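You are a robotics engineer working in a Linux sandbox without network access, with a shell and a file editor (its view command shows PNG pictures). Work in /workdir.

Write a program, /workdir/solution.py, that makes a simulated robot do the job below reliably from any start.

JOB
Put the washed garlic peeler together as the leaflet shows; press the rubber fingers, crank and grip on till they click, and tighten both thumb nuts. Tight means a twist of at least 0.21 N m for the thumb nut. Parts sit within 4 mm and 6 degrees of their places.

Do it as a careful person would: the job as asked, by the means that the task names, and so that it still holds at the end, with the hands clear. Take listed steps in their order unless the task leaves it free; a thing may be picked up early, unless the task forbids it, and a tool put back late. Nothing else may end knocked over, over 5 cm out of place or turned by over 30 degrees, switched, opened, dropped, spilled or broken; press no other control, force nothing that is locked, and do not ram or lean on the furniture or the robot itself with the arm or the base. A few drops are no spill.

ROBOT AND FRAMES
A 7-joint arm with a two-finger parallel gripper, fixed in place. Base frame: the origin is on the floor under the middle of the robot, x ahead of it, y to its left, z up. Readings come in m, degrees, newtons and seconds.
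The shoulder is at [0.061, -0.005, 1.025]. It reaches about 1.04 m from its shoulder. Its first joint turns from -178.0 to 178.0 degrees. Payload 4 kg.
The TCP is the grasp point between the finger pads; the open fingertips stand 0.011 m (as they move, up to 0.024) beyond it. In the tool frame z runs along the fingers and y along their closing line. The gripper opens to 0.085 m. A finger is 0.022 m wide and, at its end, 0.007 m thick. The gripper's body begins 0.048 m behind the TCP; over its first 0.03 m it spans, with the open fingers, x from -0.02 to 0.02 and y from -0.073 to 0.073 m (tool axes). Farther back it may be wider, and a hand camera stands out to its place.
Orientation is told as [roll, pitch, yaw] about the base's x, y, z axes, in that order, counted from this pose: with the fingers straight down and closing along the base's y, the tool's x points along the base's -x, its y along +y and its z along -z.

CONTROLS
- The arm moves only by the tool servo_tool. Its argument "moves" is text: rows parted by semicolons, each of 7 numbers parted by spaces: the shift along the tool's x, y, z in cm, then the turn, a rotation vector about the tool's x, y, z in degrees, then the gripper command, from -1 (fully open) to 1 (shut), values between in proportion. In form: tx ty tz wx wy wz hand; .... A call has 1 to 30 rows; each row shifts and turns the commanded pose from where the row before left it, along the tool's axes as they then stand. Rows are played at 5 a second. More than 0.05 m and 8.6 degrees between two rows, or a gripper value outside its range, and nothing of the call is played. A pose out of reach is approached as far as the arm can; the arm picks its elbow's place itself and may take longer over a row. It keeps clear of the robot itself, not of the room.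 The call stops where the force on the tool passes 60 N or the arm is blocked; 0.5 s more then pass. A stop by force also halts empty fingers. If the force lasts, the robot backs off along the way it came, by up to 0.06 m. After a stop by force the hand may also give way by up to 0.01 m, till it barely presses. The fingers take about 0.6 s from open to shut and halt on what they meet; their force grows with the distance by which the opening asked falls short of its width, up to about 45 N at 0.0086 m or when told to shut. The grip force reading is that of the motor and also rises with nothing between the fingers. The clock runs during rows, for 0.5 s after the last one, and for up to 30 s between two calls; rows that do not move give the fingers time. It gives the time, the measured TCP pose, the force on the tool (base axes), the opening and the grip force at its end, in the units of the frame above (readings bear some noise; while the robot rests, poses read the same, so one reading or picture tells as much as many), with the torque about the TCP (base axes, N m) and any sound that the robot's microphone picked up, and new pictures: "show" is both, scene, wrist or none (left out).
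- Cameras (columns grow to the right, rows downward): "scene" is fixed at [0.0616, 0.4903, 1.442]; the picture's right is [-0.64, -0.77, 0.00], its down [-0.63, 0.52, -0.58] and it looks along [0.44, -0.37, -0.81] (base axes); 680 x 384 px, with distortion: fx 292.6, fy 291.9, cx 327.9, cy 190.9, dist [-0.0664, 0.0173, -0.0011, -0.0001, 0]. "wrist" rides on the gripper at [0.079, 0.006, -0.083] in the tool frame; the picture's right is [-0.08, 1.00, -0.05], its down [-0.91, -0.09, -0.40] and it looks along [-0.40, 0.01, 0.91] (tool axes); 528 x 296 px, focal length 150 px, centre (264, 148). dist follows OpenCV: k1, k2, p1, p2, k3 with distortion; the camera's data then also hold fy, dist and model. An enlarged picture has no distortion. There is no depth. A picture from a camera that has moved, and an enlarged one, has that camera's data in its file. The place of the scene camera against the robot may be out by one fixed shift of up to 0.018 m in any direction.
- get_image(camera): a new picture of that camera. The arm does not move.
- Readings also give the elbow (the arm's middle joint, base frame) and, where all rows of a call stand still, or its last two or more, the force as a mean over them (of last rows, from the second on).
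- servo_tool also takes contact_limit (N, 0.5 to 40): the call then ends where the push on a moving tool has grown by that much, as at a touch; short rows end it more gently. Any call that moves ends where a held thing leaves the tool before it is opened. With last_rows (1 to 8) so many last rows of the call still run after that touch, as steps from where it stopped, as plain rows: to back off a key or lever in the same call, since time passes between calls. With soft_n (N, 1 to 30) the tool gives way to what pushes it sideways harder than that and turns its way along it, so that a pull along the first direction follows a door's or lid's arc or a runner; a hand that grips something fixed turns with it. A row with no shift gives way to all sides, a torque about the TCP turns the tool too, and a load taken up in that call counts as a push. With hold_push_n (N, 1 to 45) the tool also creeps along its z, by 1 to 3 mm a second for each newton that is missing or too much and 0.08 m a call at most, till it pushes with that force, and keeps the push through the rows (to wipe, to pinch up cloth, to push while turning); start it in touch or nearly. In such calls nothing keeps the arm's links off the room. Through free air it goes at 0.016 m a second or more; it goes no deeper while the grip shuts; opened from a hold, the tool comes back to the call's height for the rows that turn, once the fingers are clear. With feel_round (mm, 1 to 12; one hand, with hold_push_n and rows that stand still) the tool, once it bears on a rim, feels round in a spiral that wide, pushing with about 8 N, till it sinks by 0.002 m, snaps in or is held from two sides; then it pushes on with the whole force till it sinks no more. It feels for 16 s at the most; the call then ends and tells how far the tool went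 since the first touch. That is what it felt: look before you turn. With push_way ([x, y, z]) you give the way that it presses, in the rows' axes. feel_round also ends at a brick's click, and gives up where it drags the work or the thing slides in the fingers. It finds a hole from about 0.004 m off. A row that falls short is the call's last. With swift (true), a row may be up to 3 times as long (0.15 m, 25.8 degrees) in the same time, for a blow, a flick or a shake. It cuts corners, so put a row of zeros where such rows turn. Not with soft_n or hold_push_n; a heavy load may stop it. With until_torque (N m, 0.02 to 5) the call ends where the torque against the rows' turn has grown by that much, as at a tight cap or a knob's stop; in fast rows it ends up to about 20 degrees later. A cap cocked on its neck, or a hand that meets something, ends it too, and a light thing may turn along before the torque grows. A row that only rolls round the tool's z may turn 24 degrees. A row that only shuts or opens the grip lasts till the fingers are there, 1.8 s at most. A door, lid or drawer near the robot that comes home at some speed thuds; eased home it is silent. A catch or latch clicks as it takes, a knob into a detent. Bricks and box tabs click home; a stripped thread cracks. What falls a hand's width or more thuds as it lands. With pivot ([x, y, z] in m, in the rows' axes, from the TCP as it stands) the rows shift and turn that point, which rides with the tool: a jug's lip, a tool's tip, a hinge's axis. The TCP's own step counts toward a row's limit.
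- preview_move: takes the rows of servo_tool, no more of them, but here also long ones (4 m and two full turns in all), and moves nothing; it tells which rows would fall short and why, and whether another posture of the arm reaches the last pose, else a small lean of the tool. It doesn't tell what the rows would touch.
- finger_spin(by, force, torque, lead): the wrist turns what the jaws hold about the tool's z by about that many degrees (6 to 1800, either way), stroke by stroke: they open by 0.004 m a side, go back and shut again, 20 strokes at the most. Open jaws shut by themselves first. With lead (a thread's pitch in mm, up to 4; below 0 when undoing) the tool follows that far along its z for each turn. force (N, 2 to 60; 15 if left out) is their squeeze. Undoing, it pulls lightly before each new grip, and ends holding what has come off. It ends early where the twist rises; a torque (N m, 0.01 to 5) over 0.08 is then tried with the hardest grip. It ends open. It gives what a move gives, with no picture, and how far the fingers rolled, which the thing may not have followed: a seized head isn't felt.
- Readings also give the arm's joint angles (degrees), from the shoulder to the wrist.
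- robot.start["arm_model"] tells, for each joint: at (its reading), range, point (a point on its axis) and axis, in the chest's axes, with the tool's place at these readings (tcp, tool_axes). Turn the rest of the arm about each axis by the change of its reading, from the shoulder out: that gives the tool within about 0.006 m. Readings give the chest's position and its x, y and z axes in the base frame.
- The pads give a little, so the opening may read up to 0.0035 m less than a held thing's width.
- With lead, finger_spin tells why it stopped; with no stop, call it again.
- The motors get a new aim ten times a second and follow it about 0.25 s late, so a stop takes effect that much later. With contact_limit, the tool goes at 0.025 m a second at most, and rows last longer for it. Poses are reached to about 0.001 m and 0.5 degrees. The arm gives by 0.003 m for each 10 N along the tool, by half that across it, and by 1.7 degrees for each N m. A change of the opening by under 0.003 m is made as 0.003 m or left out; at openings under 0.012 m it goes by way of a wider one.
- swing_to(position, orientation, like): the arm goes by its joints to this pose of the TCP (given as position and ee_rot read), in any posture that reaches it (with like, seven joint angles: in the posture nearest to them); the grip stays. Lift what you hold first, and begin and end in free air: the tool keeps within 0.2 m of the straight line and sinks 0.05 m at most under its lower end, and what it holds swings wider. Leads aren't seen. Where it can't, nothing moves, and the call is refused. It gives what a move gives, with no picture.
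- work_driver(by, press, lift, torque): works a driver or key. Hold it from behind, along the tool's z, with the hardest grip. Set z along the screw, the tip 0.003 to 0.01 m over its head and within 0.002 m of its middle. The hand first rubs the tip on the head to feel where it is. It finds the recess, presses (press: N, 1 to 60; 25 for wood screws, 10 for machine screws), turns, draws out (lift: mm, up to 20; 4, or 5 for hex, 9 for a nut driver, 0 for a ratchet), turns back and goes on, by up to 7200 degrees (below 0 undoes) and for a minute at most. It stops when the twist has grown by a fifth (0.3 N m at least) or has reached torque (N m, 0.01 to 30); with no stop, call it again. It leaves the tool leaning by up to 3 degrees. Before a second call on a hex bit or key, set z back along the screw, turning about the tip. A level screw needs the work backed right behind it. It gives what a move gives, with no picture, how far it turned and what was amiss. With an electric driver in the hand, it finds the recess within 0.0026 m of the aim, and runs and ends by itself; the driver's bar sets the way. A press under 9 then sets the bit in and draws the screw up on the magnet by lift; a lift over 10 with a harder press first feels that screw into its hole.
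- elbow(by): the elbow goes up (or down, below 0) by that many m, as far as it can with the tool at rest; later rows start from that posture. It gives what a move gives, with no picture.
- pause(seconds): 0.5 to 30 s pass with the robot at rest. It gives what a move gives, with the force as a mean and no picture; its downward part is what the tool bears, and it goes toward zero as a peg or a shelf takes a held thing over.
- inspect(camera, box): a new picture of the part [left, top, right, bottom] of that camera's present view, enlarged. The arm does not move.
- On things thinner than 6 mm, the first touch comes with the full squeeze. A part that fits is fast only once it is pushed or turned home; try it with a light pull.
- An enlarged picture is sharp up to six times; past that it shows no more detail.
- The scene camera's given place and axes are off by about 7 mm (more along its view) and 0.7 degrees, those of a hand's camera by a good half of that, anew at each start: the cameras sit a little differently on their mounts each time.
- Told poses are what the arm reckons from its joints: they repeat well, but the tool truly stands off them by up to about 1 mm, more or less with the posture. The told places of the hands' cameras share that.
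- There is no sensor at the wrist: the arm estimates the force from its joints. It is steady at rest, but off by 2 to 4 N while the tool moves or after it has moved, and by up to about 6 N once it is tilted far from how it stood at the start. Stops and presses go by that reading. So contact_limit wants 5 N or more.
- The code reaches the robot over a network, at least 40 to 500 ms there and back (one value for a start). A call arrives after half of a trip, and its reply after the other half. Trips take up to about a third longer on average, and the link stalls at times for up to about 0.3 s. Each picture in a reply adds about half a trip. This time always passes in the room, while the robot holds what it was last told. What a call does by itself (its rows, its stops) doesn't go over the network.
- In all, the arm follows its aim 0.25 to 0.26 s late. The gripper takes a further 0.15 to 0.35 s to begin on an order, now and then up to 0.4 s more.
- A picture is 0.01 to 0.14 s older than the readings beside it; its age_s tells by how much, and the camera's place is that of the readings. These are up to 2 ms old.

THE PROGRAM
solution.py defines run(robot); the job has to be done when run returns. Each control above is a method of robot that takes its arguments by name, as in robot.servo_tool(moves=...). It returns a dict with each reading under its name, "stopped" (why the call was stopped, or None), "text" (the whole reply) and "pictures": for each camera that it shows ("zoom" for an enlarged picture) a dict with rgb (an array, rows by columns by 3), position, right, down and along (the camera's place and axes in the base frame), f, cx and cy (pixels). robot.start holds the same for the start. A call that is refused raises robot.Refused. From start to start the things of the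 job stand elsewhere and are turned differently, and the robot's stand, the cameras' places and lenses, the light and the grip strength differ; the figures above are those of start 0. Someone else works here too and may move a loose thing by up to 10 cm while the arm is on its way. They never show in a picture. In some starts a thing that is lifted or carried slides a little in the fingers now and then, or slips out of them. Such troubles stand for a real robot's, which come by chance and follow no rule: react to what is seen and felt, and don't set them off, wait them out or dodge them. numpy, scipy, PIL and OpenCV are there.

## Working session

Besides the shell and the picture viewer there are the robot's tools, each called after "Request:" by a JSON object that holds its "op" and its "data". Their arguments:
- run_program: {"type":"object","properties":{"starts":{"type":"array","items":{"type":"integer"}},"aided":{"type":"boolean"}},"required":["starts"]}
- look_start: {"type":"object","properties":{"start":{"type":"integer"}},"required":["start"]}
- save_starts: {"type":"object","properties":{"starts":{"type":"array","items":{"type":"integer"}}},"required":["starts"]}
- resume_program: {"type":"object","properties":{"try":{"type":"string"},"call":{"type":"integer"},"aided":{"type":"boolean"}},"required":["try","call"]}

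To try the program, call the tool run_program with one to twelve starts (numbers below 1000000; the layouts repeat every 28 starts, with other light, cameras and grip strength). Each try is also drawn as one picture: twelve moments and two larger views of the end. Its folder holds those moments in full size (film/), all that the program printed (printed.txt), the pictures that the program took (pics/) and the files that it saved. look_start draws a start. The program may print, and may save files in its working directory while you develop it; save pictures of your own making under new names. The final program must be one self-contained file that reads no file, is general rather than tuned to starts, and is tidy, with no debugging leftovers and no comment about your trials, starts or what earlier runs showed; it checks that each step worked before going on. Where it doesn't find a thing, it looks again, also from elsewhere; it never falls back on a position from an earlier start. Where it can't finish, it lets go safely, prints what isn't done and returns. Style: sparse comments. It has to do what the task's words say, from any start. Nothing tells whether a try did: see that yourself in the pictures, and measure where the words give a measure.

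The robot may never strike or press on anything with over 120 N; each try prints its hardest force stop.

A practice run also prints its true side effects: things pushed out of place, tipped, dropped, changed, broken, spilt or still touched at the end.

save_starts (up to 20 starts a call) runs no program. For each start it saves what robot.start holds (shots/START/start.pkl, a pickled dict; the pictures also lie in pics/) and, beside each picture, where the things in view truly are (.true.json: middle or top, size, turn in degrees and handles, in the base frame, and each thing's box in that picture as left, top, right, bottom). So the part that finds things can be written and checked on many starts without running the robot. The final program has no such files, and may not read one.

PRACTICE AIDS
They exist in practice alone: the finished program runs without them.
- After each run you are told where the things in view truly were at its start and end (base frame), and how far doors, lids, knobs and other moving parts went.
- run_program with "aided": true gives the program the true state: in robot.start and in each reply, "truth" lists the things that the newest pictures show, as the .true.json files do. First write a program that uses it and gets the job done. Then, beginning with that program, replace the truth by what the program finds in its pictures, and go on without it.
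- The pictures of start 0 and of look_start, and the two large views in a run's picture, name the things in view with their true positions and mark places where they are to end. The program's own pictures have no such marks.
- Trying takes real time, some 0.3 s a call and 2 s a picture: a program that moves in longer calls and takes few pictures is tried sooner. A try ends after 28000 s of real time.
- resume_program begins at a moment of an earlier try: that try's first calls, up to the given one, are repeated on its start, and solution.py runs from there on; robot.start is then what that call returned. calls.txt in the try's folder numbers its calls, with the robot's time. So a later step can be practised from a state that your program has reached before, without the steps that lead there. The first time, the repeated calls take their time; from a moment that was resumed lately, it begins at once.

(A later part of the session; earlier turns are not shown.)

```bash
cd /workdir && cat src/00_head.py src/40_arm.py src/70_plan.py
```

```text
"""Puts the garlic peeler together with a wrist camera and a two-finger gripper."""
import re
from contextlib import suppress
from copy import copy
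from dataclasses import dataclass, replace
from functools import cache
from itertools import pairwise, product

import cv2
import numpy as np
from scipy import ndimage
from scipy.spatial import cKDTree
from scipy.spatial.transform import Rotation

X, Y, Z = np.eye(3)
MM = 1e-3


class Trouble(Exception):
    """A step didn't go as it should."""


class OutOfReach(Trouble):
    """The arm can't get to a pose."""


def turn(vector):
    """Rotation matrix of a rotation vector in degrees."""
    return cv2.Rodrigues(np.radians(np.asarray(vector, float)))[0]


def turn_of(matrix):
    return Rotation.from_matrix(matrix).as_rotvec(degrees=True)


def norm(v):
    return np.linalg.norm(v, axis=-1)


def unit(v):
    return v / np.maximum(norm(v), 1e-12)[..., None]


def cross(a, b):
    (ax, ay, az), (bx, by, bz) = np.transpose(a), np.transpose(b)
    return np.array([ay * bz - az * by, az * bx - ax * bz, ax * by - ay * bx]).T


def heading(v):
    return np.degrees(np.arctan2(v[1], v[0]))


def level(angle):
    a = np.radians(angle)
    return np.stack([np.cos(a), np.sin(a), np.zeros_like(a)], -1)


def wrap(angle, period=360):
    return (angle + period / 2) % period - period / 2


def between(a, b):
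    return np.degrees(np.arctan2(norm(cross(a, b)), np.sum(a * b, -1)))


def aligning(a, b):
    """The shortest rotation that takes direction a to direction b."""
    axis = cross(a, b)
    return turn(unit(axis if norm(axis) > 1e-9 else cross(a, [0.6, 0.8, 0.1])) * between(a, b))


@dataclass(frozen=True, eq=False)
class Pose:
    p: np.ndarray
    R: np.ndarray

    def __matmul__(self, other):
        if isinstance(other, Pose):
            return Pose(self.p + self.R @ other.p, self.R @ other.R)
        return np.asarray(other) @ self.R.T + self.p

    @property
    def inv(self):
        return Pose(-self.R.T @ self.p, self.R.T)

    @property
    def axis(self):
        return self.R[:, 2]

    @property
    def yaw(self):
        return heading(self.R[:, 0])

    @property
    def tilt(self):
        return between(self.axis, Z)

    def moved(self, by):
        return Pose(self.p + by, self.R)


def upright(p, yaw=0.0):
    return Pose(np.asarray(p, float), turn(Z * yaw))


def about(point, angle, axis=Z):
    """The motion that turns things round an axis through a point."""
    return Pose(point, turn(axis * angle)) @ upright(-point)


# ---------------------------------------------------------------- the arm

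WIDEST = 85 * MM
SHORTEST, MOST_BENT, MOST_SWIVEL = 0.29, 101, 50
MAST = (-0.106, 0.17)  # the robot's own mast, from the shoulder
FARTHEST_LEFT = 106  # the bearing up to which the mast leaves the arm free


def fingertip(width):
    """How far the fingertips stand beyond the TCP at this opening."""
    half = width / MM / 2
    return (np.sqrt(57.15 ** 2 - (half - 4.9) ** 2) - 31.85 + 0.018 * half) * MM


def pointing_down(yaw):
    return turn(Z * yaw) @ np.diag([1.0, -1.0, -1.0])


def blend(a, b, share):
    return Pose(a.p + (b.p - a.p) * share, a.R @ turn(turn_of(a.R.T @ b.R) * share))


def path(a, b, step=0.048):
    count = int(max(norm(b.p - a.p) / step, norm(turn_of(a.R.T @ b.R)) / 8.5)) + 1
    return [blend(a, b, (k + 1) / count) for k in range(count)]


class Arm:
    def __init__(self, robot):
        self.robot, self.clicked = robot, False
        model, start = robot.start["arm_model"], robot.start
        chest = Pose(np.array(start["chest position"]), np.array(start["chest axes"]).T)
        joints, tcp = chest @ model["point"], chest @ model["tcp"]
        self.shoulder = np.r_[joints[0, :2], joints[1, 2]]
        self.upper, self.fore, self.hand = norm(np.diff([joints[1], joints[3], joints[5], tcp], axis=0))
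        self.longest = self.upper + self.fore - 5 * MM
        self.read(start)
        self.aim, self.opening = self.pose, WIDEST
        self.first_pose = Pose(tcp, Rotation.from_matrix(chest.R @ np.array(model["tool_axes"]).T).as_matrix())

    def read(self, reply):
        rotation = Rotation.from_euler("xyz", reply["ee_rot"], degrees=True).as_matrix()
        self.pose = Pose(np.array(reply["position"]), rotation @ pointing_down(180))
        self.reply, self.width, self.joints = reply, reply["grip_width"], reply["joint angles"]
        self.force, self.elbow = np.array(reply["force"]), np.array(reply["elbow"])
        self.clicked |= "snap" in str(reply.get("heard"))
        return reply["stopped"] or ("out of reach" in reply["text"] and "out of reach")

    def command(self, control, **arguments):
        """Runs a control that moves the tool by itself; tells why it stopped, if it did."""
        stop = self.read(getattr(self.robot, control)(**arguments))
        self.aim = self.pose
        return stop

    def rows(self, poses):
        grip = np.clip(1 - 2 * self.opening / WIDEST, -1, 1)
        steps = [a.inv @ b for a, b in zip([self.aim, *poses], poses)]
        return "; ".join(" ".join(f"{v:.4f}" for v in [*s.p * 100, *turn_of(s.R), grip]) for s in steps)

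    def follow(self, poses, **options):
        for first in range(0, len(poses), 30):
            part = poses[first:first + 30]
            stop = self.command("servo_tool", moves=self.rows(part), **options)
            if stop:
                return stop
            if norm(self.pose.p - part[-1].p) < 1.5 * MM:
                self.aim = blend(part[-1], self.pose, 0.3)
        return None

    def go(self, goal, step=0.048, **options):
        return self.follow(path(self.aim, goal, step), **options)

    def feel_to(self, goal, force=8, careful=0.0):
        """Goes till it touches: slowly over the first, careful stretch and over the last few millimetres."""
        length = norm(goal.p - self.aim.p) + 1e-9
        first = blend(self.aim, goal, min(1, careful / length))
        last = blend(self.aim, goal, min(1, max(careful, length - 5 * MM) / length))
        poses = path(self.aim, first, 2 * MM) + path(first, last, 5 * MM) + path(last, goal, 2 * MM)
        return self.follow(poses, contact_limit=force)

    def grip(self, opening):
        self.opening = opening
        self.follow([self.aim])

    def bearing(self, point):
        return heading(point - self.shoulder)

    def wrist(self, pose):
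        return pose.p - pose.axis * self.hand - self.shoulder

    def posture(self, pose):
        """The span to the wrist, its bend and roll, and the elbow's swivel, with the elbow as high as it can be."""
        wrist = self.wrist(pose)
        span, along = norm(wrist), unit(wrist)
        corner = np.arccos(np.clip((span ** 2 + self.fore ** 2 - self.upper ** 2) / (2 * span * self.fore), -1, 1))
        for swivel in range(0, 75, 3):
            side = turn(along * swivel) @ unit(cross(Z, wrist))
            forearm = turn(side * np.degrees(corner)) @ along
            if min(heading(wrist), heading(wrist - forearm * self.fore)) < FARTHEST_LEFT:
                break
        roll = heading([pose.axis @ cross(side, forearm), pose.axis @ side])
        return span, between(forearm, pose.axis), abs(roll), swivel

    def strain(self, pose):
        """Below 1 where the arm holds the pose clear of its joints' limits and of its own body."""
        span, bend, roll, swivel = self.posture(pose)
        awkward, wrist = min(0.7, max((35 - bend) / 35, (roll - 70) / 70)), self.wrist(pose)[:2]
        return max(awkward, swivel / MOST_SWIVEL, (bend - MOST_BENT + 15) / 15,
                   (span - self.longest + 0.055) / 0.055, (SHORTEST + 0.045 - span) / 0.045,
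                   (0.26 - norm(wrist)) / 0.08, (0.18 - norm(wrist - MAST)) / 0.07)

    def eased(self, pose):
        """The pose, leant as far as the arm needs to reach it."""
        out = level(self.bearing(pose.p))
        for _ in range(70):
            span, bend, _, swivel = self.posture(pose)
            if swivel > MOST_SWIVEL or norm(self.wrist(pose)[:2] - MAST) < 0.11:
                axis = out
            elif span < SHORTEST:
                axis = cross(Z, out)
            elif span > self.longest or bend > MOST_BENT:
                axis = cross(out, Z)
            else:
                break
            pose = Pose(pose.p, turn(axis) @ pose.R)
        return pose

    def attitude(self, pose):
        """The tool's lean and its spin, both counted from the arm's own bearing."""
        axes = turn(-Z * self.bearing(pose.p)) @ pose.R
        lean = aligning(-Z, axes[:, 2])
        return np.r_[turn_of(lean), heading((lean.T @ axes)[:, 0])]

    def crossing(self, goal, height):
        """Poses from above the tool to above the goal, with the last joint kept off its stops."""
        first, last = self.attitude(self.aim), self.attitude(goal)
        first[3] = self.joints[6] + wrap(first[3] - self.joints[6])
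        a, b = (np.r_[q.p[:2], max(q.p[2], height)] - self.shoulder for q in (self.aim, goal))
        swing = norm(last - first + [0, 0, 0, wrap(heading(b) - heading(a))])
        poses = []
        for t in np.linspace(0, 1, int(max(norm(b - a) / 0.042, swing / 7.5)) + 2):
            p, attitude = a + (b - a) * t, first + (last - first) * t
            p[:2] *= max(1, min(0.32, norm(a[:2]) * (1 - t) + norm(b[:2]) * t) / norm(p[:2]))
            axes = turn(Z * heading(p)) @ turn(attitude[:3]) @ pointing_down(attitude[3])
            poses.append(Pose(p + self.shoulder, axes))
        return poses

    def glide(self, *stations, step=0.048):
        """Goes through free air from station to station, leaning the tool where the arm needs that."""
        poses = [self.eased(q) for a, b in pairwise([self.aim, *stations]) for q in path(a, b, step)]
        moves = [(a, b) for a, b in pairwise([self.aim, *poses]) if norm(a.p - b.p) > 1e-5 or not np.allclose(a.R, b.R)]
        return self.follow([q for a, b in moves for q in path(a, b, 0.049)] + poses[-1:])

    def retrace(self, stations):
        reached = np.argmin([norm(q.p - self.pose.p) + norm(turn_of(q.R.T @ self.pose.R)) / 200 for q in stations])
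        self.glide(*stations[max(reached - 1, 0)::-1])

    def lift_elbow(self):
        """Wide turns of the tool swing the elbow out, where it comes near the work and the joints' limits."""
        along = unit(self.wrist(self.pose))
        if between(cross(along, self.elbow - self.shoulder), cross(along, Z)) > 20:
            self.command("elbow", by=0.4)

    def untangle(self, bearing, height):
        """Swings into the plain elbow-up posture if the arm has left it."""
        for radius in 0.5, 0.45, 0.54:
            _, pitch, twist, _, roll, bend, _ = self.joints
            if pitch > -15 and abs(twist) < 110 and abs(roll) < 130 and bend > 0:
                return
            home = Pose(np.r_[(self.shoulder + level(bearing) * radius)[:2], height], pointing_down(bearing))
            self.glide(*self.crossing(home, height), home)
            try:
                self.command("swing_to", position=home.p.tolist(), orientation=[0, 0, float(wrap(bearing + 180))],
                             like=[float(bearing), 25, 0, 65, 0, 90, 0])
            except self.robot.Refused:
                continue


# ---------------------------------------------------------------- planning grasps

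SLACK = 14 * MM
STEEPEST = 61
PITCHES = {pitch: max(pitch / 30, -pitch / 20) for pitch in (0, 15, -15, 30, -30, 38, -38, 45, -45, 52, -52, 60, -60)}


@dataclass
class Grasp:
    """A tool pose, the width between the jaws there, and the thing's pose in the tool frame.

    The jaws are opened wider by `slack`; they come down from above and go the last `run_in` along the fingers."""
    tool: Pose
    width: float
    hold: Pose
    slack: float = SLACK
    run_in: float = 0

    @property
    def entry(self):
        return self.tool.moved(-self.tool.axis * self.run_in)


def pad_reach(R, way, width):
    """How far the rounded pads stand out from the TCP in that direction."""
    x, _, z = way @ R
    return (fingertip(width) - 5 * MM) * z + 6 * MM * abs(x) + 5 * MM * np.hypot(x, z)


def pads_over(point, R, width):
    """The tool pose that centres the pads' ends over a point and lets them reach just down to it."""
    p = point - R[:, 2] * (fingertip(width) - 7 * MM)
    return Pose(np.r_[p[:2], point[2] + pad_reach(R, -Z, width)], R)


def foot_of(thing):
    return np.r_[thing.middle[:2], thing.points[:, 2].min() + 1.5 * MM]


def lying_grasps(thing):
    """Across its axis and clear of its lower end, or else from end to end. The jaws straighten a long thing."""
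    kind, foot, flat = thing.kind, foot_of(thing), abs(thing.pose.tilt - 90) < 10
    twists = (0, 15, -15) if kind.height > kind.width else (0,)
    quarters = (0, 1, 2, 3) if flat and not kind.period else (0, 2)
    for (pitch, cost), twist, quarter in product(PITCHES.items(), twists, quarters):
        pose = thing.turned(twist).pose
        handle, along = pose @ kind.handle, level(heading(pose.axis))
        R = pointing_down(heading(along) + 90 * quarter) @ turn(Y * pitch)
        point, width = (foot, kind.height) if quarter % 2 else (handle, kind.width)
        tool = pads_over(np.r_[point[:2], max(foot[2], handle[2] - (9 if flat else 4) * MM)], R, width)
        if quarter % 2 == 0:
            overhang = (handle - tool.p) @ pose.axis + pad_reach(R, -pose.axis, width)
            tool = tool.moved(along * overhang / (along @ pose.axis))
        yield cost / 2 + abs(twist) / 6 + quarter % 2 * 2, Grasp(tool, width, tool.inv @ pose)


def standing_grasps(thing):
    """From all round, leaning as the thing does. An overturned crank is taken by its ends, to be rolled over."""
    kind, overturned = thing.kind, thing.pose.tilt > 90
    slant = Pose(thing.middle, aligning(-Z if overturned else Z, thing.pose.axis)) @ upright(-thing.middle)
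    thing = thing.carried(slant.inv)
    pose, foot = thing.pose, foot_of(thing)
    width, yaws = (np.ptp(kind.points[:, 0]), (90, 270)) if overturned and kind.period else (kind.width, range(0, 360, 15))
    for (pitch, cost), yaw in product(PITCHES.items(), yaws):
        R = pointing_down(pose.yaw * bool(kind.period) + yaw) @ turn(Y * pitch)
        points = [foot if overturned else pose @ kind.handle]
        if kind.name == "drum":
            points = [pose.p + Z * kind.handle[2] + R[:, 1] * kind.handle[1] * side for side in (1, -1)]
        for point in points * (abs(pitch) <= 45):
            tool = pads_over(point, R, width)
            x, y, _ = tool.inv @ thing.middle if kind.period == 360 else (0, 0, 0)
            yield cost + (abs(y) + max(x, 0) / 2) / 0.025, Grasp(slant @ tool, width, tool.inv @ pose)


def grasps(thing):
    """Yields the ways to take a resting thing, with their costs."""
    return lying_grasps(thing) if thing.lying else standing_grasps(thing)


def makeshift_grasps(thing):
    """The usual grasps and, for a small tipped thing, any across it; also with the pads' edges, and from aslant."""
    options, yaws = list(grasps(thing)), range(0, 360, 20) if thing.lying and thing.kind.radius < SMALL else ()
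    for (pitch, cost), yaw in product(PITCHES.items(), yaws):
        R = pointing_down(yaw) @ turn(Y * pitch)
        across = (thing.points - thing.middle) @ R[:, 1]
        tool = pads_over(foot_of(thing) + R[:, 1] * (across.max() + across.min()) / 2, R, np.ptp(across))
        options.append((cost + 6, Grasp(tool, np.ptp(across), tool.inv @ thing.pose)))
    for (cost, grasp), share, run_in in product(options, (0, 0.5, -0.5, 1, -1), (0, 0.045)):
        way = cross(Z, grasp.tool.R[:, 1])
        reach = thing.kind.height / 2 + 3 * MM if abs(way @ thing.pose.axis) > 0.7 else 7 * MM
        pads = grasp.tool @ (Z * (fingertip(grasp.width) - 7 * MM))
        tool = grasp.tool.moved(way * ((thing.middle - pads) @ way + share * reach))
        if not run_in or tool.tilt < 155:
            yield (cost + 2 * abs(share) + 3 * bool(run_in),
                   Grasp(tool, grasp.width, tool.inv @ grasp.tool @ grasp.hold, SLACK / 3, run_in))


def passes(cloud, a, b, within):
    """Whether the line from a to b comes that near to any of the points."""
    points, way = cloud[cloud[:, 2] > min(a[2], b[2]) - within] - a, b - a
    return (norm(points - np.clip(points @ way / (way @ way), 0, 1)[:, None] * way) < within).any()


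class Planner:
    def __init__(self, bench):
        self.bench, self.arm, self.failed = bench, bench.arm, []

    def effort(self, tool):
        strain = max(self.arm.strain(tool), (abs(self.arm.attitude(tool)[3]) - 70) / 95)
        again = sum(norm(tool.p - q.p) < 0.03 and norm(turn_of(tool.R.T @ q.R)) < 20 for q in self.failed)
        return 3 * strain ** 2 + 4 * again if strain < 1 else np.inf

    def room(self, tool, width, cloud, from_above=True):
        """How far each part of the hand stays from the points, or None if it can't get there."""
        boxes = hand_boxes(width)
        boxes[:2, 2, 1] -= 2.5 * MM
        if min(lowest(boxes[:6], tool) + MM, lowest(boxes[6:], tool) - 8 * MM) < self.bench.table:
            return None
        if passes(cloud, self.arm.shoulder, self.arm.shoulder + self.arm.wrist(tool), 0.06):
            return None
        room = gaps(boxes, tool, cloud)
        if room.min() < 1.2 * MM or from_above and roofed(boxes + [-0.6 * MM, 0.6 * MM], tool, cloud):
            return None
        return room

    def crowding(self, tool, width, cloud, from_above=True):
        room = self.room(tool, width, cloud, from_above)
        if room is None:
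            return np.inf
        wanted = np.where(np.arange(len(room)) < 6, 10, 20) * MM
        eye = tool @ self.bench.eyes.mount.p
        hidden = passes(cloud, eye, eye + 0.65 * (tool.p - eye), 0.016)
        return 4 * np.sum(np.maximum(0, 1 - room / wanted) ** 2) + 3 * hidden

    def access(self, grasp, cloud):
        """The cost of getting the open jaws round a thing, where they can close on it alone."""
        opening = grasp.width + grasp.slack
        cost = self.crowding(grasp.tool, opening, cloud, from_above=not grasp.run_in)
        if np.isinf(cost) or self.room(grasp.tool, grasp.width + MM, cloud, from_above=False) is None:
            return np.inf
        return np.inf if grasp.run_in and self.room(grasp.entry, opening, cloud) is None else cost

    def allows(self, tool, width):
        return np.isfinite(self.crowding(tool, width + 4 * MM, self.bench.cloud()))

    def destination(self, held, width, goals, cloud, limit=np.inf):
        """The cheapest of the goals for a thing that is held so: its cost and pose."""
        best, options = (np.inf, None), []
        for cost, goal, rise in goals(held):
            tool = goal @ held.pose.inv
            options.append((cost + self.effort(tool.moved(Z * rise)), goal, tool))
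        for cost, goal, tool in sorted(options, key=lambda option: option[0]):
            if cost >= min(best[0], limit):
                break
            best = min(best, (cost + self.crowding(tool, width + 8 * MM, cloud), goal), key=lambda option: option[0])
        return best

    def grasp(self, thing, goals):
        """The best grasp with which the thing can also be set down at one of the goals, or None."""
        cloud, own = self.bench.cloud(thing), thing.points[thing.kind.points[:, 2] > thing.kind.handle[2]]
        options = []
        for cost, grasp in grasps(thing):
            if next(goals(Thing(thing.kind, grasp.hold)), None):
                options.append((cost + self.effort(grasp.tool), grasp))
        best, choice, tried = np.inf, None, 0
        for cost, grasp in sorted(options, key=lambda option: option[0]):
            if cost + 0.1 * tried >= best:
                break
            pads = grasp.tool @ (Z * fingertip(grasp.width))
            beyond = own[norm((own - pads)[:, :2]) > 0.04]
            cost += self.access(grasp, np.r_[cloud, beyond])
            if cost < best:
                cost += self.destination(Thing(thing.kind, grasp.hold), grasp.width, goals, cloud, best - cost)[0]
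                tried += 1
            if cost < best:
                best, choice, tried = cost, grasp, 0
        return choice

    def pinch(self, thing):
        """The best makeshift grasp that gets a thing out of a tight place, or None."""
        cloud, best, choice = self.bench.cloud(thing), np.inf, None
        options = [(cost + self.effort(grasp.tool), grasp) for cost, grasp in makeshift_grasps(thing)]
        for cost, grasp in sorted(options, key=lambda option: option[0]):
            if cost < best and (cost := cost + self.access(grasp, cloud)) < best:
                best, choice = cost, grasp
        return choice

    def table_goals(self, thing):
        """Goals on the bare table: upright, or else lying so that it can be stood up next."""
        spots, cloud, yaws = self.bench.free_spots(thing), self.bench.cloud(thing), range(0, 360, 20)
        standing, lying = [(cost, spot, yaw) for (cost, spot), yaw in product(spots, yaws)], []
        for cost, spot, yaw in standing if thing.pose.tilt > 45 else ():
            giving, taking = (Pose(spot + Z * 0.025, pointing_down(yaw + half) @ turn(Y * 45)) for half in (0, 180))
            if np.isfinite(self.effort(giving)):
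                cost = 2 * cost + 7 + self.effort(taking) + self.crowding(taking, thing.kind.width + SLACK, cloud)
                lying.append((cost, spot + Z * max(0, 11 * MM - thing.kind.width / 2), yaw))
        lying = sorted(lying, key=lambda option: option[0])[:20]

        def goals(held):
            axis = held.pose.axis
            for up, places in (axis, standing), (unit(axis * axis[2] - Z), lying * int(abs(axis[2]) < 0.9)):
                lean = between(up, -Z)
                rest = held.kind.resting(aligning(up, Z) @ held.pose.R)
                rest = upright([0, 0, 0], -heading(rest.axis + 1e-3 * rest.R[:, 0])) @ rest
                for cost, spot, yaw in places * int(lean < STEEPEST):
                    yield cost + (lean / 45) ** 2, upright(spot, yaw) @ rest, 0

        return goals
```

```bash
cd /workdir && cat src/80_job.py
```

```text
# ---------------------------------------------------------------- handling parts

TRIES_PER_HOLD = 2


class Hand:
    """Takes parts up, carries them and sets them down."""

    def __init__(self, bench):
        self.bench, self.arm, self.planner = bench, bench.arm, Planner(bench)
        self.width, self.last_place, self.unfound, self.way_out = 0, self.arm.pose.p, set(), []

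    def rise(self, by):
        if self.way_out:
            self.arm.go(self.way_out.pop(), 0.01)
        return self.arm.follow([self.arm.eased(q) for q in path(self.arm.aim, self.arm.aim.moved(Z * by), 0.02)])

    def hover(self, tool, height):
        """Goes above a tool pose; one that can't be got to is shunned from then on."""
        self.planner.failed.append(tool)
        self.bench.travel(tool.moved(Z * height))
        self.planner.failed.pop()

    def lower(self, tool, careful=0.0):
        """Feels down to a pose; a touch counts once it has stopped the tool twice in one place."""
        for _ in range(4):
            height = self.arm.pose.p[2]
            if not self.arm.feel_to(tool, 8, careful) or not tool.p[2] + 3 * MM < self.arm.pose.p[2] < height - MM:
                return
            careful = 5 * MM

    def back_off(self):
        arm, bench = self.arm, self.bench
        if bench.held and arm.width < 0.5 * self.width:
            bench.held = None
        if not bench.held and arm.opening < arm.width - MM:
            arm.grip(min(WIDEST, arm.width + 8 * MM))
        self.last_place = arm.pose.p
        self.rise(0.05 * (arm.pose.p[2] < bench.table + 0.3))

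    def tool_for(self, goal):
        return goal @ self.bench.held.pose.inv

    def best_goal(self, goals):
        return self.planner.destination(self.bench.held, self.width, goals, self.bench.cloud())[1]

    def approach(self, kind):
        """Moves over a loose part of that kind and makes sure of what lies there."""
        bench, arm = self.bench, self.arm
        for _ in range(5):
            things = [thing for thing in bench.loose if thing.kind is kind]
            if not things or set(bench.missing()) - self.unfound:
                bench.search(self.last_place)
                self.unfound = set(bench.missing())
                continue
            thing = min(things, key=lambda t: t.lying + t.tries + norm(t.middle - arm.pose.p))
            self.last_place, bearing = thing.middle, arm.bearing(thing.middle)
            radius = np.clip(norm((thing.middle - arm.shoulder)[:2]), 0.3, 0.78)
            arm.opening = kind.width + SLACK
            place = np.r_[(arm.shoulder + level(bearing) * radius)[:2], bench.table + 0.21]
            bench.travel(Pose(place, pointing_down(bearing) @ turn(Y * 15 * (radius > 0.4))))
            bench.review(thing.middle)
            if thing in bench.loose:
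                return thing
        raise Trouble(f"the {kind.name} isn't found")

    def line_up_on(self, thing, goals):
        """Chooses a grasp and brings the open jaws over it, as a close look corrects it."""
        bench, planner, least = self.bench, self.planner, CERTAIN
        thing.sure, thing.tries = thing.sure and not thing.tries, thing.tries + 1
        for _ in range(4):
            if not thing.sure:
                if not bench.scrutinise(thing):
                    break
                least = SEEN
            grasp = (planner.grasp(thing, goals) or planner.grasp(thing, planner.table_goals(thing))
                     or planner.pinch(thing))
            if not grasp:
                self.make_room(thing)
                continue
            self.arm.opening, before = grasp.width + grasp.slack, replace(thing)
            clear = max(0.01, thing.points[:, 2].max() + 0.015 - lowest(hand_boxes(grasp.width)[:2], grasp.entry))
            self.hover(grasp.entry, clear)
            thing.sure = bench.examine(thing, least)
            motion = thing.pose @ before.pose.inv
            if thing.sure and norm(thing.middle - before.middle) < 5 * MM and norm(turn_of(motion.R)) < 10:
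                self.arm.go((motion @ grasp.entry).moved(Z * (clear - 0.01)))
                return replace(grasp, tool=motion @ grasp.tool)
        bench.loose.remove(thing)
        bench.mistakes.append(thing)
        raise Trouble(f"the {thing.kind.name} isn't where it was seen")

    def make_room(self, thing):
        """Moves a big loose part away from a small one that it hems in."""
        near = [t for t in self.bench.loose if t.kind.radius > BIG and norm(t.points - thing.middle).min() < 0.07]
        if thing.kind.radius > BIG or not near:
            self.bench.loose.remove(thing)
            raise Trouble(f"the {thing.kind.name} lies where it can't be taken")
        self.fetch(near[0], self.planner.table_goals(near[0]))
        self.set_down()

    def fetch(self, thing, goals):
        bench, arm, name = self.bench, self.arm, thing.kind.name
        grasp = self.line_up_on(thing, goals)
        self.planner.failed.append(grasp.tool)
        self.way_out = [grasp.entry] * bool(grasp.run_in)
        self.lower(grasp.tool)
        if norm(arm.pose.p - grasp.tool.p) > 2.5 * MM:
            raise Trouble(f"the jaws don't get down round the {name}")
        arm.grip(0)
        if not 0.7 * grasp.width - MM < arm.width < grasp.width + 2.5 * MM:
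            raise Trouble(f"the jaws didn't get the {name}")
        self.planner.failed.pop()
        bench.loose.remove(thing)
        bench.held, self.width = Thing(thing.kind, grasp.hold, tries=TRIES_PER_HOLD * (grasp.slack < SLACK)), arm.width
        self.check_hold()
        if self.rise(0.02):
            raise Trouble(f"the {name} didn't come up")

    def check_hold(self, may_have_slid=False):
        """Sees how the part sits between the jaws: off sideways when just taken, sagged or swung later on."""
        bench, arm, others = self.bench, self.arm, self.bench.others()
        if arm.width < 0.5 * self.width:
            raise Trouble(f"the {bench.held.kind.name} slipped out")
        view = bench.eyes.look(arm.pose @ bench.held.points, 0.01)
        thing = bench.held.carried(view.tool)
        pads = view.tool @ upright(Z * (fingertip(arm.width) - 6 * MM))
        spin = 2 * bool(thing.kind.period)
        swings, play, best = [0], [1, 0.3, 0.3, 0.3, 1, spin], 0.25
        if may_have_slid:
            swings, play = [0, 12, -12], [0.1, 0.1, 4, 0.1, 1, spin]
            best = 0.3 + bench.finder.rate([view], thing, others)
        for swing in swings:
            guess = thing.carried(about(pads.p, swing, pads.R[:, 1]))
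            found = guess.carried(fit([view], [guess], pads, play, 6 * MM, others))
            score = bench.finder.rate([view], found, others) - abs(swing) / 100
            if score > best:
                best, bench.held.pose = score, view.tool.inv @ found.pose

    def let_go(self):
        thing, self.bench.held = Thing(self.bench.held.kind, self.arm.pose @ self.bench.held.pose), None
        self.arm.grip(self.width + 9 * MM)
        self.last_place = thing.middle
        self.rise(thing.points[:, 2].max() + 0.02 - lowest(hand_boxes(self.arm.width)[:2], self.arm.pose))
        return thing

    def set_down(self):
        """Sets the part on the table, upright if the hold allows."""
        bench, arm = self.bench, self.arm
        goal = self.best_goal(self.planner.table_goals(bench.held.carried(arm.pose)))
        if not goal:
            return self.lay_aside()
        self.hover(self.tool_for(goal), 0.016)
        self.check_hold(may_have_slid=True)
        tool = self.tool_for(goal)
        if not self.planner.allows(tool, self.width):
            raise Trouble(f"the {bench.held.kind.name} has slid in the jaws")
        arm.go(tool.moved(Z * 5 * MM))
        arm.feel_to(tool.moved(-Z * 0.8 * MM), 6)
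        bench.loose.append(replace(self.let_go(), pose=goal, sure=goal.tilt < 5))
        return bench.loose[-1]

    def lay_aside(self):
        """Lowers the part onto a bare place just as it hangs; it has to be found again afterwards."""
        bench, arm = self.bench, self.arm
        spot = bench.free_spots(bench.held.carried(arm.pose))[0][1]
        tool = Pose(spot, pointing_down(arm.bearing(spot)))
        points = tool @ bench.held.points
        tool = tool.moved(spot - np.r_[points.mean(0)[:2], points[:, 2].min()])
        bench.travel(tool.moved(Z * 0.03))
        self.lower(tool.moved(-Z * 0.015))
        self.let_go()

    def press(self, force, farthest=7 * MM):
        """Pushes down, harder and harder and free of side force, till a click is heard or a limit is reached."""
        arm, start, way = self.arm, self.arm.pose, np.zeros(3)
        while not arm.clicked and arm.force[2] < force and start.p[2] - arm.pose.p[2] < farthest and way[2] > -0.05:
            step = np.r_[(0.7 * (start.p - arm.pose.p) + arm.force * MM / 4)[:2], -3 * MM]
            way += step
            if arm.go(arm.aim.moved(step), 1.6 * MM):
                return
        arm.go(arm.aim.moved(arm.pose.p - start.p - way + Z * MM), 4 * MM)
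        arm.aim = arm.pose

    def press_on(self, thing, top, straddle, force):
        """Presses on a point with the fingertips, which stand that far apart; tells how many mm too high they end."""
        arm, planner, cloud = self.arm, self.planner, self.bench.cloud(thing)
        arm.opening = straddle
        tool = min((Pose(top + Z * fingertip(straddle), pointing_down(yaw)) for yaw in range(0, 360, 15)),
                   key=lambda q: planner.effort(q) + min(20, planner.crowding(q, straddle, cloud)))
        self.hover(tool, 0.018)
        planner.failed.append(tool)
        self.lower(tool.moved(-Z * 3 * MM))
        if arm.pose.p[2] - tool.p[2] < 11 * MM:
            self.press(force, arm.pose.p[2] - tool.p[2] + 6 * MM)
        high = (arm.pose.p[2] - tool.p[2]) / MM
        self.rise(0.02)
        return high


# ---------------------------------------------------------------- the job

GAP = 7 * MM
ROTOR_TILT = 5
PITCH, NUT_SEAT, TIGHT = 1.25 * MM, 99, 0.35
BAD_DATA = ArithmeticError, IndexError, ValueError, cv2.error


@dataclass(frozen=True)
class Seat:
    """Where a part belongs on its parent, in mm.

    It slides down by `depth`, of which the last `snug` may be tight. It can be pressed at the height `top`
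    with the fingertips `straddle` apart. The parent is measured within `window` of the seat, and the hand
    that brings the part leans by `lean` degrees at most."""
    name: str
    parent: str
    place: tuple
    depth: float
    snug: float = 8
    top: float = 0
    straddle: float = 0
    window: float = 150
    lean: float = 12
    fit: str = "loose"


STEPS = [
    Seat("pan", "base", (0, 0, 14), 48, top=12, straddle=13, lean=50),
    Seat("collar", "base", (0, 0, 26), 36, top=12, straddle=13),
    Seat("rotor", "base", (0, 0, 38), 24, top=106.7),
    *(Seat("finger", "rotor", (*peg, 4), 9, snug=3, top=30, fit="click") for peg in PEGS),
    Seat("drum", "pan", (0, 0, 3), 128, lean=50),
    Seat("lid", "base", (0, 0, 92), 53, window=200, lean=50),
    Seat("bush", "rotor", (0, 0, 54), 52.7, snug=5, top=17, straddle=16, window=45, fit="tight"),
    Seat("stopper", "lid", (*TUBE, 12.3), 11.7, top=24, window=45, fit="tight"),
    *(Seat("nut", "base", (*rod, 106.3), 9, snug=3, window=25, fit="thread") for rod in RODS),
    Seat("crank", "rotor", (0, 0, 95.7), 11, snug=5, top=20, window=35, fit="click"),
    Seat("grip", "crank", (*CRANK_PIN, 6.4), 10.8, snug=5, top=35, fit="click"),
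]


class Job:
    def __init__(self, robot):
        self.bench = Bench(robot)
        self.arm, self.eyes, self.hand = self.bench.arm, self.bench.eyes, Hand(self.bench)
        self.to_do, self.placed, self.home = list(STEPS), {}, False

    def run(self):
        self.attempt(3, self.bench.get_bearings)
        while self.to_do:
            self.attempt(9, self.mount, self.to_do[0])
            self.to_do.pop(0)

    def attempt(self, tries, step, *arguments):
        for left in reversed(range(tries)):
            try:
                return step(*arguments)
            except (Trouble, self.bench.robot.Refused, *BAD_DATA) as trouble:
                self.hand.back_off()
                if not left:
                    raise Trouble(trouble)
                print("Trying again:", trouble)

    def mount(self, seat):
        if seat not in self.placed:
            self.install(seat)
        if seat.fit == "thread":
            self.screw_down(seat)
        else:
            self.secure(seat)

    def place_of(self, seat):
        return self.bench.part(seat.parent).pose @ (np.array(seat.place) * self.bench.scale)

    def seat_goals(self, seat):
        place, rise, yaws = self.place_of(seat), seat.depth * self.bench.scale + GAP, range(0, 360, 15)
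        if seat.name == "lid":
            yaws = self.bench.part("base").pose.yaw + np.array([0, 180])
        if seat.name == "crank":
            yaws = [self.bench.part("lid").pose.yaw]

        def goals(held):
            if between(held.pose.axis, -Z) < seat.lean:
                yield from ((0, upright(place, yaw), rise) for yaw in yaws)

        return goals

    def install(self, seat):
        """Brings a part to its seat, by way of the table where it has to be stood up or taken anew."""
        bench, hand, thing = self.bench, self.hand, None
        bench.due = Thing(bench.kinds[seat.name], upright(self.place_of(seat), bench.part(seat.parent).pose.yaw))
        for _ in range(6):
            if not bench.held:
                hand.fetch(thing or hand.approach(bench.kinds[seat.name]), self.seat_goals(seat))
            bench.held.tries += 1
            if bench.held.tries > TRIES_PER_HOLD:
                thing = hand.lay_aside()
            elif goal := hand.best_goal(self.seat_goals(seat)):
                return self.insert(seat, goal)
            else:
                thing = hand.set_down()
        raise Trouble(f"the {seat.name} can't be held the right way")

    def look_past_part(self, points, tool):
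        """A picture of some points, from near above the tool pose, that the held part hides little of."""
        bench, arm, cloud = self.bench, self.arm, self.bench.cloud()
        top = max(thing.points[:, 2].max() for thing in bench.built + bench.loose)
        above = tool.moved(Z * (top + 0.025 - (tool @ bench.held.points)[:, 2].min()))

        def worth(shift):
            q = arm.eased(above.moved(turn(Z * above.yaw) @ shift))
            if gaps(hand_boxes(arm.width), q, cloud).min() < 0.012 or norm(arm.wrist(q)[:2]) < 0.2:
                return -1 - norm(shift)
            seen = self.eyes.imagine(q).sees(points[::1 + len(points) // 200], [bench.held.carried(q)])
            return seen.mean() - norm(shift)

        shift = max((np.array([x, y, 0]) for x in (0, -0.04, -0.08, -0.12, 0.04) for y in (0, 0.08, -0.08)), key=worth)
        self.hand.hover(above.moved(turn(Z * above.yaw) @ shift), 0)
        return self.eyes.look(points)

    def sight(self, seat, tool):
        """Measures where the seat is, with the arm posed much as it will be when the part goes on."""
        def fitted(things, slide):
            return carried(things, fit([view], things, frame, play, slide * MM, blockers))

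        def score(things):
            return bench.finder.rate([view], things[0], blockers + things[1:])

        bench, parent = self.bench, self.bench.part(seat.parent)
        entry = self.place_of(seat) + Z * seat.depth * bench.scale
        points = parent.points[norm(parent.points - entry) < seat.window * MM]
        view = self.look_past_part(points, tool)
        group = [thing for thing in bench.built if thing is parent or thing.kind.name == seat.name == "finger"]
        blockers = [*bench.others(*group), bench.held.carried(view.tool)]
        frame, play = upright(points.mean(0)), [3, 3, 0, 0, 0, 4 * (seat.window > 100 and parent.kind.period > 0)]
        found = carried(group, turn_on_shaft(view, group, blockers)) if seat.name == "grip" else group
        if seat.name == "nut":
            found = [replace(parent, kind=Kind("rods", STEEL, parent.kind.solids[2:]))]
        found = max((fitted(found, slide) for slide in (2, 4.5, 8)), key=score)
        if seat.name in ("finger", "grip"):
            found = fitted(carried(found, turn_on_shaft(view, found, blockers)), 0.1)
        if score(found) < 0.25:
            bench.find_peeler()
            raise Trouble(f"the {seat.parent} isn't where it was")
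        for thing, seen in zip(group, found):
            thing.pose = seen.pose

    def line_up(self, seat, goal):
        """Brings the held part just over the mouth of its seat; gives the pose in which it is home."""
        bench, hand, depth = self.bench, self.hand, seat.depth * self.bench.scale
        parent = bench.part(seat.parent)
        yaw = goal.yaw - parent.pose.yaw
        self.sight(seat, hand.tool_for(goal))
        goal = upright(self.place_of(seat), parent.pose.yaw + yaw)
        hand.hover(hand.tool_for(goal), depth + GAP + 8 * MM)
        hand.check_hold(may_have_slid=True)
        tool = hand.tool_for(goal)
        if not hand.planner.allows(tool, hand.width) or self.arm.go(tool.moved(Z * (depth + 3 * MM))):
            raise Trouble(f"the {seat.name} can't be lined up as it is held")
        return goal

    def slide_on(self, seat, goal):
        """Lowers the part as far as it goes with a light touch; tells by how many mm it stays short."""
        arm, hand, tool = self.arm, self.hand, self.hand.tool_for(goal)

        def short():
            return (arm.pose.p - hand.tool_for(goal).p)[2] / MM

        hand.lower(tool.moved(-Z * 1.5 * MM), careful=7 * MM)
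        if short() > 1.8:
            hand.check_hold(may_have_slid=True)
        widths = [4, 6] if norm((hand.tool_for(goal).p - tool.p)[:2]) < 2.5 * MM else []
        while widths and short() > seat.snug + 2 - len(widths):
            before = short()
            arm.follow([arm.aim] * 5, hold_push_n=8, feel_round=widths[0], push_way=(-arm.aim.R[2]).tolist())
            arm.aim = arm.pose
            hand.lower(Pose(arm.pose.p - Z * (short() + 1.5) * MM, tool.R))
            if before - short() < 3 or short() < seat.snug + 1:
                widths.pop(0)
        if short() > seat.snug + 1 or norm((arm.pose.p - tool.p)[:2]) > 7.5 * MM or arm.width < 0.5 * hand.width:
            hand.rise(seat.depth * self.bench.scale - short() * MM)
            raise Trouble(f"the {seat.name} doesn't go on")
        return short()

    def insert(self, seat, goal):
        arm, hand = self.arm, self.hand
        goal, arm.clicked = self.line_up(seat, goal), False
        short = self.slide_on(seat, goal)
        self.home = seat.fit == "loose" and short < 1.8
        if seat.fit == "click":
            arm.go(self.yielding(seat) @ arm.aim, 2 * MM)
            hand.press(32)
        elif seat.fit != "thread" and not self.home:
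            hand.press(18, (short + 1) * MM)
        thing = hand.let_go()
        self.placed[seat] = replace(thing, pose=upright(self.place_of(seat), thing.pose.yaw))
        self.bench.built.append(self.placed[seat])

    def yielding(self, seat):
        """How a seat moves under a push: the rotor tips on its collar."""
        place = self.place_of(seat)
        axis = unit(cross(Z, place - self.bench.part("base").pose.p))
        return about(place, ROTOR_TILT * (seat.name == "finger"), axis)

    def secure(self, seat):
        """Presses a part home where it isn't yet, and makes sure of it by ear or eye."""
        thing, clicks = self.placed[seat], seat.fit == "click"
        if clicks and self.arm.clicked:
            return
        if seat.top and not self.home:
            if clicks:
                self.stand_off(seat)
            top = self.yielding(seat) @ (thing.pose.p + Z * seat.top * self.bench.scale)
            if self.hand.press_on(thing, top, seat.straddle * MM, 50 if clicks else 42) > 4.5:
                self.reject(seat, "can't be pressed home")
        if self.arm.clicked if clicks else self.glance(thing):
            return
        if self.stand_off(seat) > (1 if clicks else 3):
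            self.home = False
            raise Trouble(f"the {seat.name} isn't home")

    def stand_off(self, seat):
        """By how many mm a placed part stands high; one that can't be pressed home from there counts as loose again."""
        high = (self.measure(seat) - self.place_of(seat))[2] / MM
        if not -5 < high < (seat.snug + 1 if seat.top else 3):
            self.reject(seat, "isn't on its seat")
        return high

    def reject(self, seat, reason):
        """Counts a placed part as loose again."""
        thing = self.placed.pop(seat)
        self.bench.built.remove(thing)
        self.bench.loose.append(thing)
        raise Trouble(f"the {seat.name} {reason}")

    def glance(self, thing):
        """Whether the part shows in its place from where the hand is."""
        view, others = self.eyes.look(thing.points), self.bench.others(thing)
        play = [1, 1, 0, 0, 0, 5 * bool(thing.kind.period)]
        found = thing.carried(fit([view], [thing], upright(thing.middle), play, 3 * MM, others))
        score = self.bench.finder.rate([view], found, others)
        if score < 0.4 or norm(found.pose.p - thing.pose.p) > 2.5 * MM:
            return False
        thing.pose = upright(thing.pose.p, found.pose.yaw)
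        return True

    def measure(self, seat):
        """Where a placed part is, from two sides; one that is off its seat counts as loose or lost again."""
        bench, thing, views = self.bench, self.placed[seat], []
        bearing, others = self.arm.bearing(thing.pose.p), bench.others(thing)
        above = np.r_[thing.pose.p[:2], max(part.points[:, 2].max() for part in bench.built) + 0.055]
        for side in 90, -90:
            bench.travel(Pose(above + level(bearing + side) * 0.06, pointing_down(bearing)))
            views.append(self.eyes.look(thing.points, 0.02))
        play = [2, 2, 8, 1, 1, 5 * bool(thing.kind.period)]
        found = thing.carried(fit(views, [thing], upright(thing.middle), play, 6 * MM, others))
        score = bench.finder.rate(views, found, others)
        if score < 0.3:
            self.reject(seat, "isn't seen in its place")
        thing.pose = upright(found.pose.p, found.pose.yaw)
        if norm((thing.pose.p - self.place_of(seat))[:2]) > 9 * MM:
            self.reject(seat, "stands beside its place")
        return thing.pose.p

    def nut_gap(self, seat):
        return self.measure(seat)[2] - self.bench.table - NUT_SEAT * self.bench.scale

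    def spin(self, seat, by, squeeze):
        """Turns a nut down by that far at most; gives 1 if it came tight, 2 if it was so already, else 0."""
        arm, nut = self.arm, self.placed[seat]
        tool = Pose(nut.pose @ nut.kind.handle + Z * fingertip(nut.kind.width), pointing_down(arm.bearing(nut.pose.p)))
        arm.opening = nut.kind.width + SLACK
        self.hand.hover(tool, 0.016)
        self.hand.lower(tool)
        if norm(arm.pose.p - tool.p) > 2.5 * MM:
            raise Trouble("the jaws don't get down round a nut")
        angle = float(np.clip(360 * by / PITCH, 30, 1800))
        stop = arm.command("finger_spin", by=angle, force=squeeze, torque=TIGHT, lead=PITCH / MM) or ""
        arm.opening, rolled = max(arm.width, nut.kind.width + 9 * MM), arm.reply.get("fingers rolled", 0)
        seated = self.bench.table + NUT_SEAT * self.bench.scale - nut.pose.p[2]
        nut.pose = nut.pose.moved(Z * max(seated, arm.pose.p[2] - tool.p[2]))
        self.hand.rise(0.025)
        slips_at = re.search(r"at about ([\d.]+) N m", stop)
        tight = float(slips_at[1]) > 0.26 if slips_at else "torque asked for" in stop
        return tight * (1 + (rolled < 45))

    def tighten(self, nuts):
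        """Tightening one nut may ease the other, so they are tried in turn till both have held again."""
        proof = dict.fromkeys(nuts, 0)
        for nut in nuts * 7:
            tight = self.spin(nut, 3 * MM, 35)
            proof[nut] = tight and proof[nut] + tight
            if min(proof.values()) >= 3:
                return
        raise Trouble("a nut doesn't come tight")

    def screw_down(self, seat):
        """One nut tightened alone would lever the lid up, so the first stops short till the second is down."""
        nuts = [other for other in self.placed if other.fit == "thread"]
        leave = (2.5 if len(nuts) == 1 else 1) * MM
        for _ in range(5):
            gap = self.nut_gap(seat)
            if gap < leave + 1.2 * MM:
                break
            self.spin(seat, gap - leave, 15)
        else:
            raise Trouble("a nut doesn't run down its rod")
        if len(nuts) == 2:
            self.tighten(nuts)
            if max(map(self.nut_gap, nuts)) > 2.5 * MM:
                raise Trouble("a nut is tight short of the lid")

    def withdraw(self):
        """Sets down what the hand still holds and takes it well clear."""
        if self.bench.held:
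            self.hand.lay_aside()
        self.bench.lookout(self.arm.bearing(self.arm.pose.p), 0.4)


def run(robot):
    cv2.setNumThreads(1)
    job = Job(robot)
    try:
        job.run()
        print("The peeler is together and both nuts are tight.")
    except Trouble as trouble:
        print(f"Stopped: {trouble}. Not done:", ", ".join(seat.name for seat in job.to_do))
    try:
        job.attempt(3, job.withdraw)
    except Trouble as trouble:
        print("The hand couldn't withdraw:", trouble)
```

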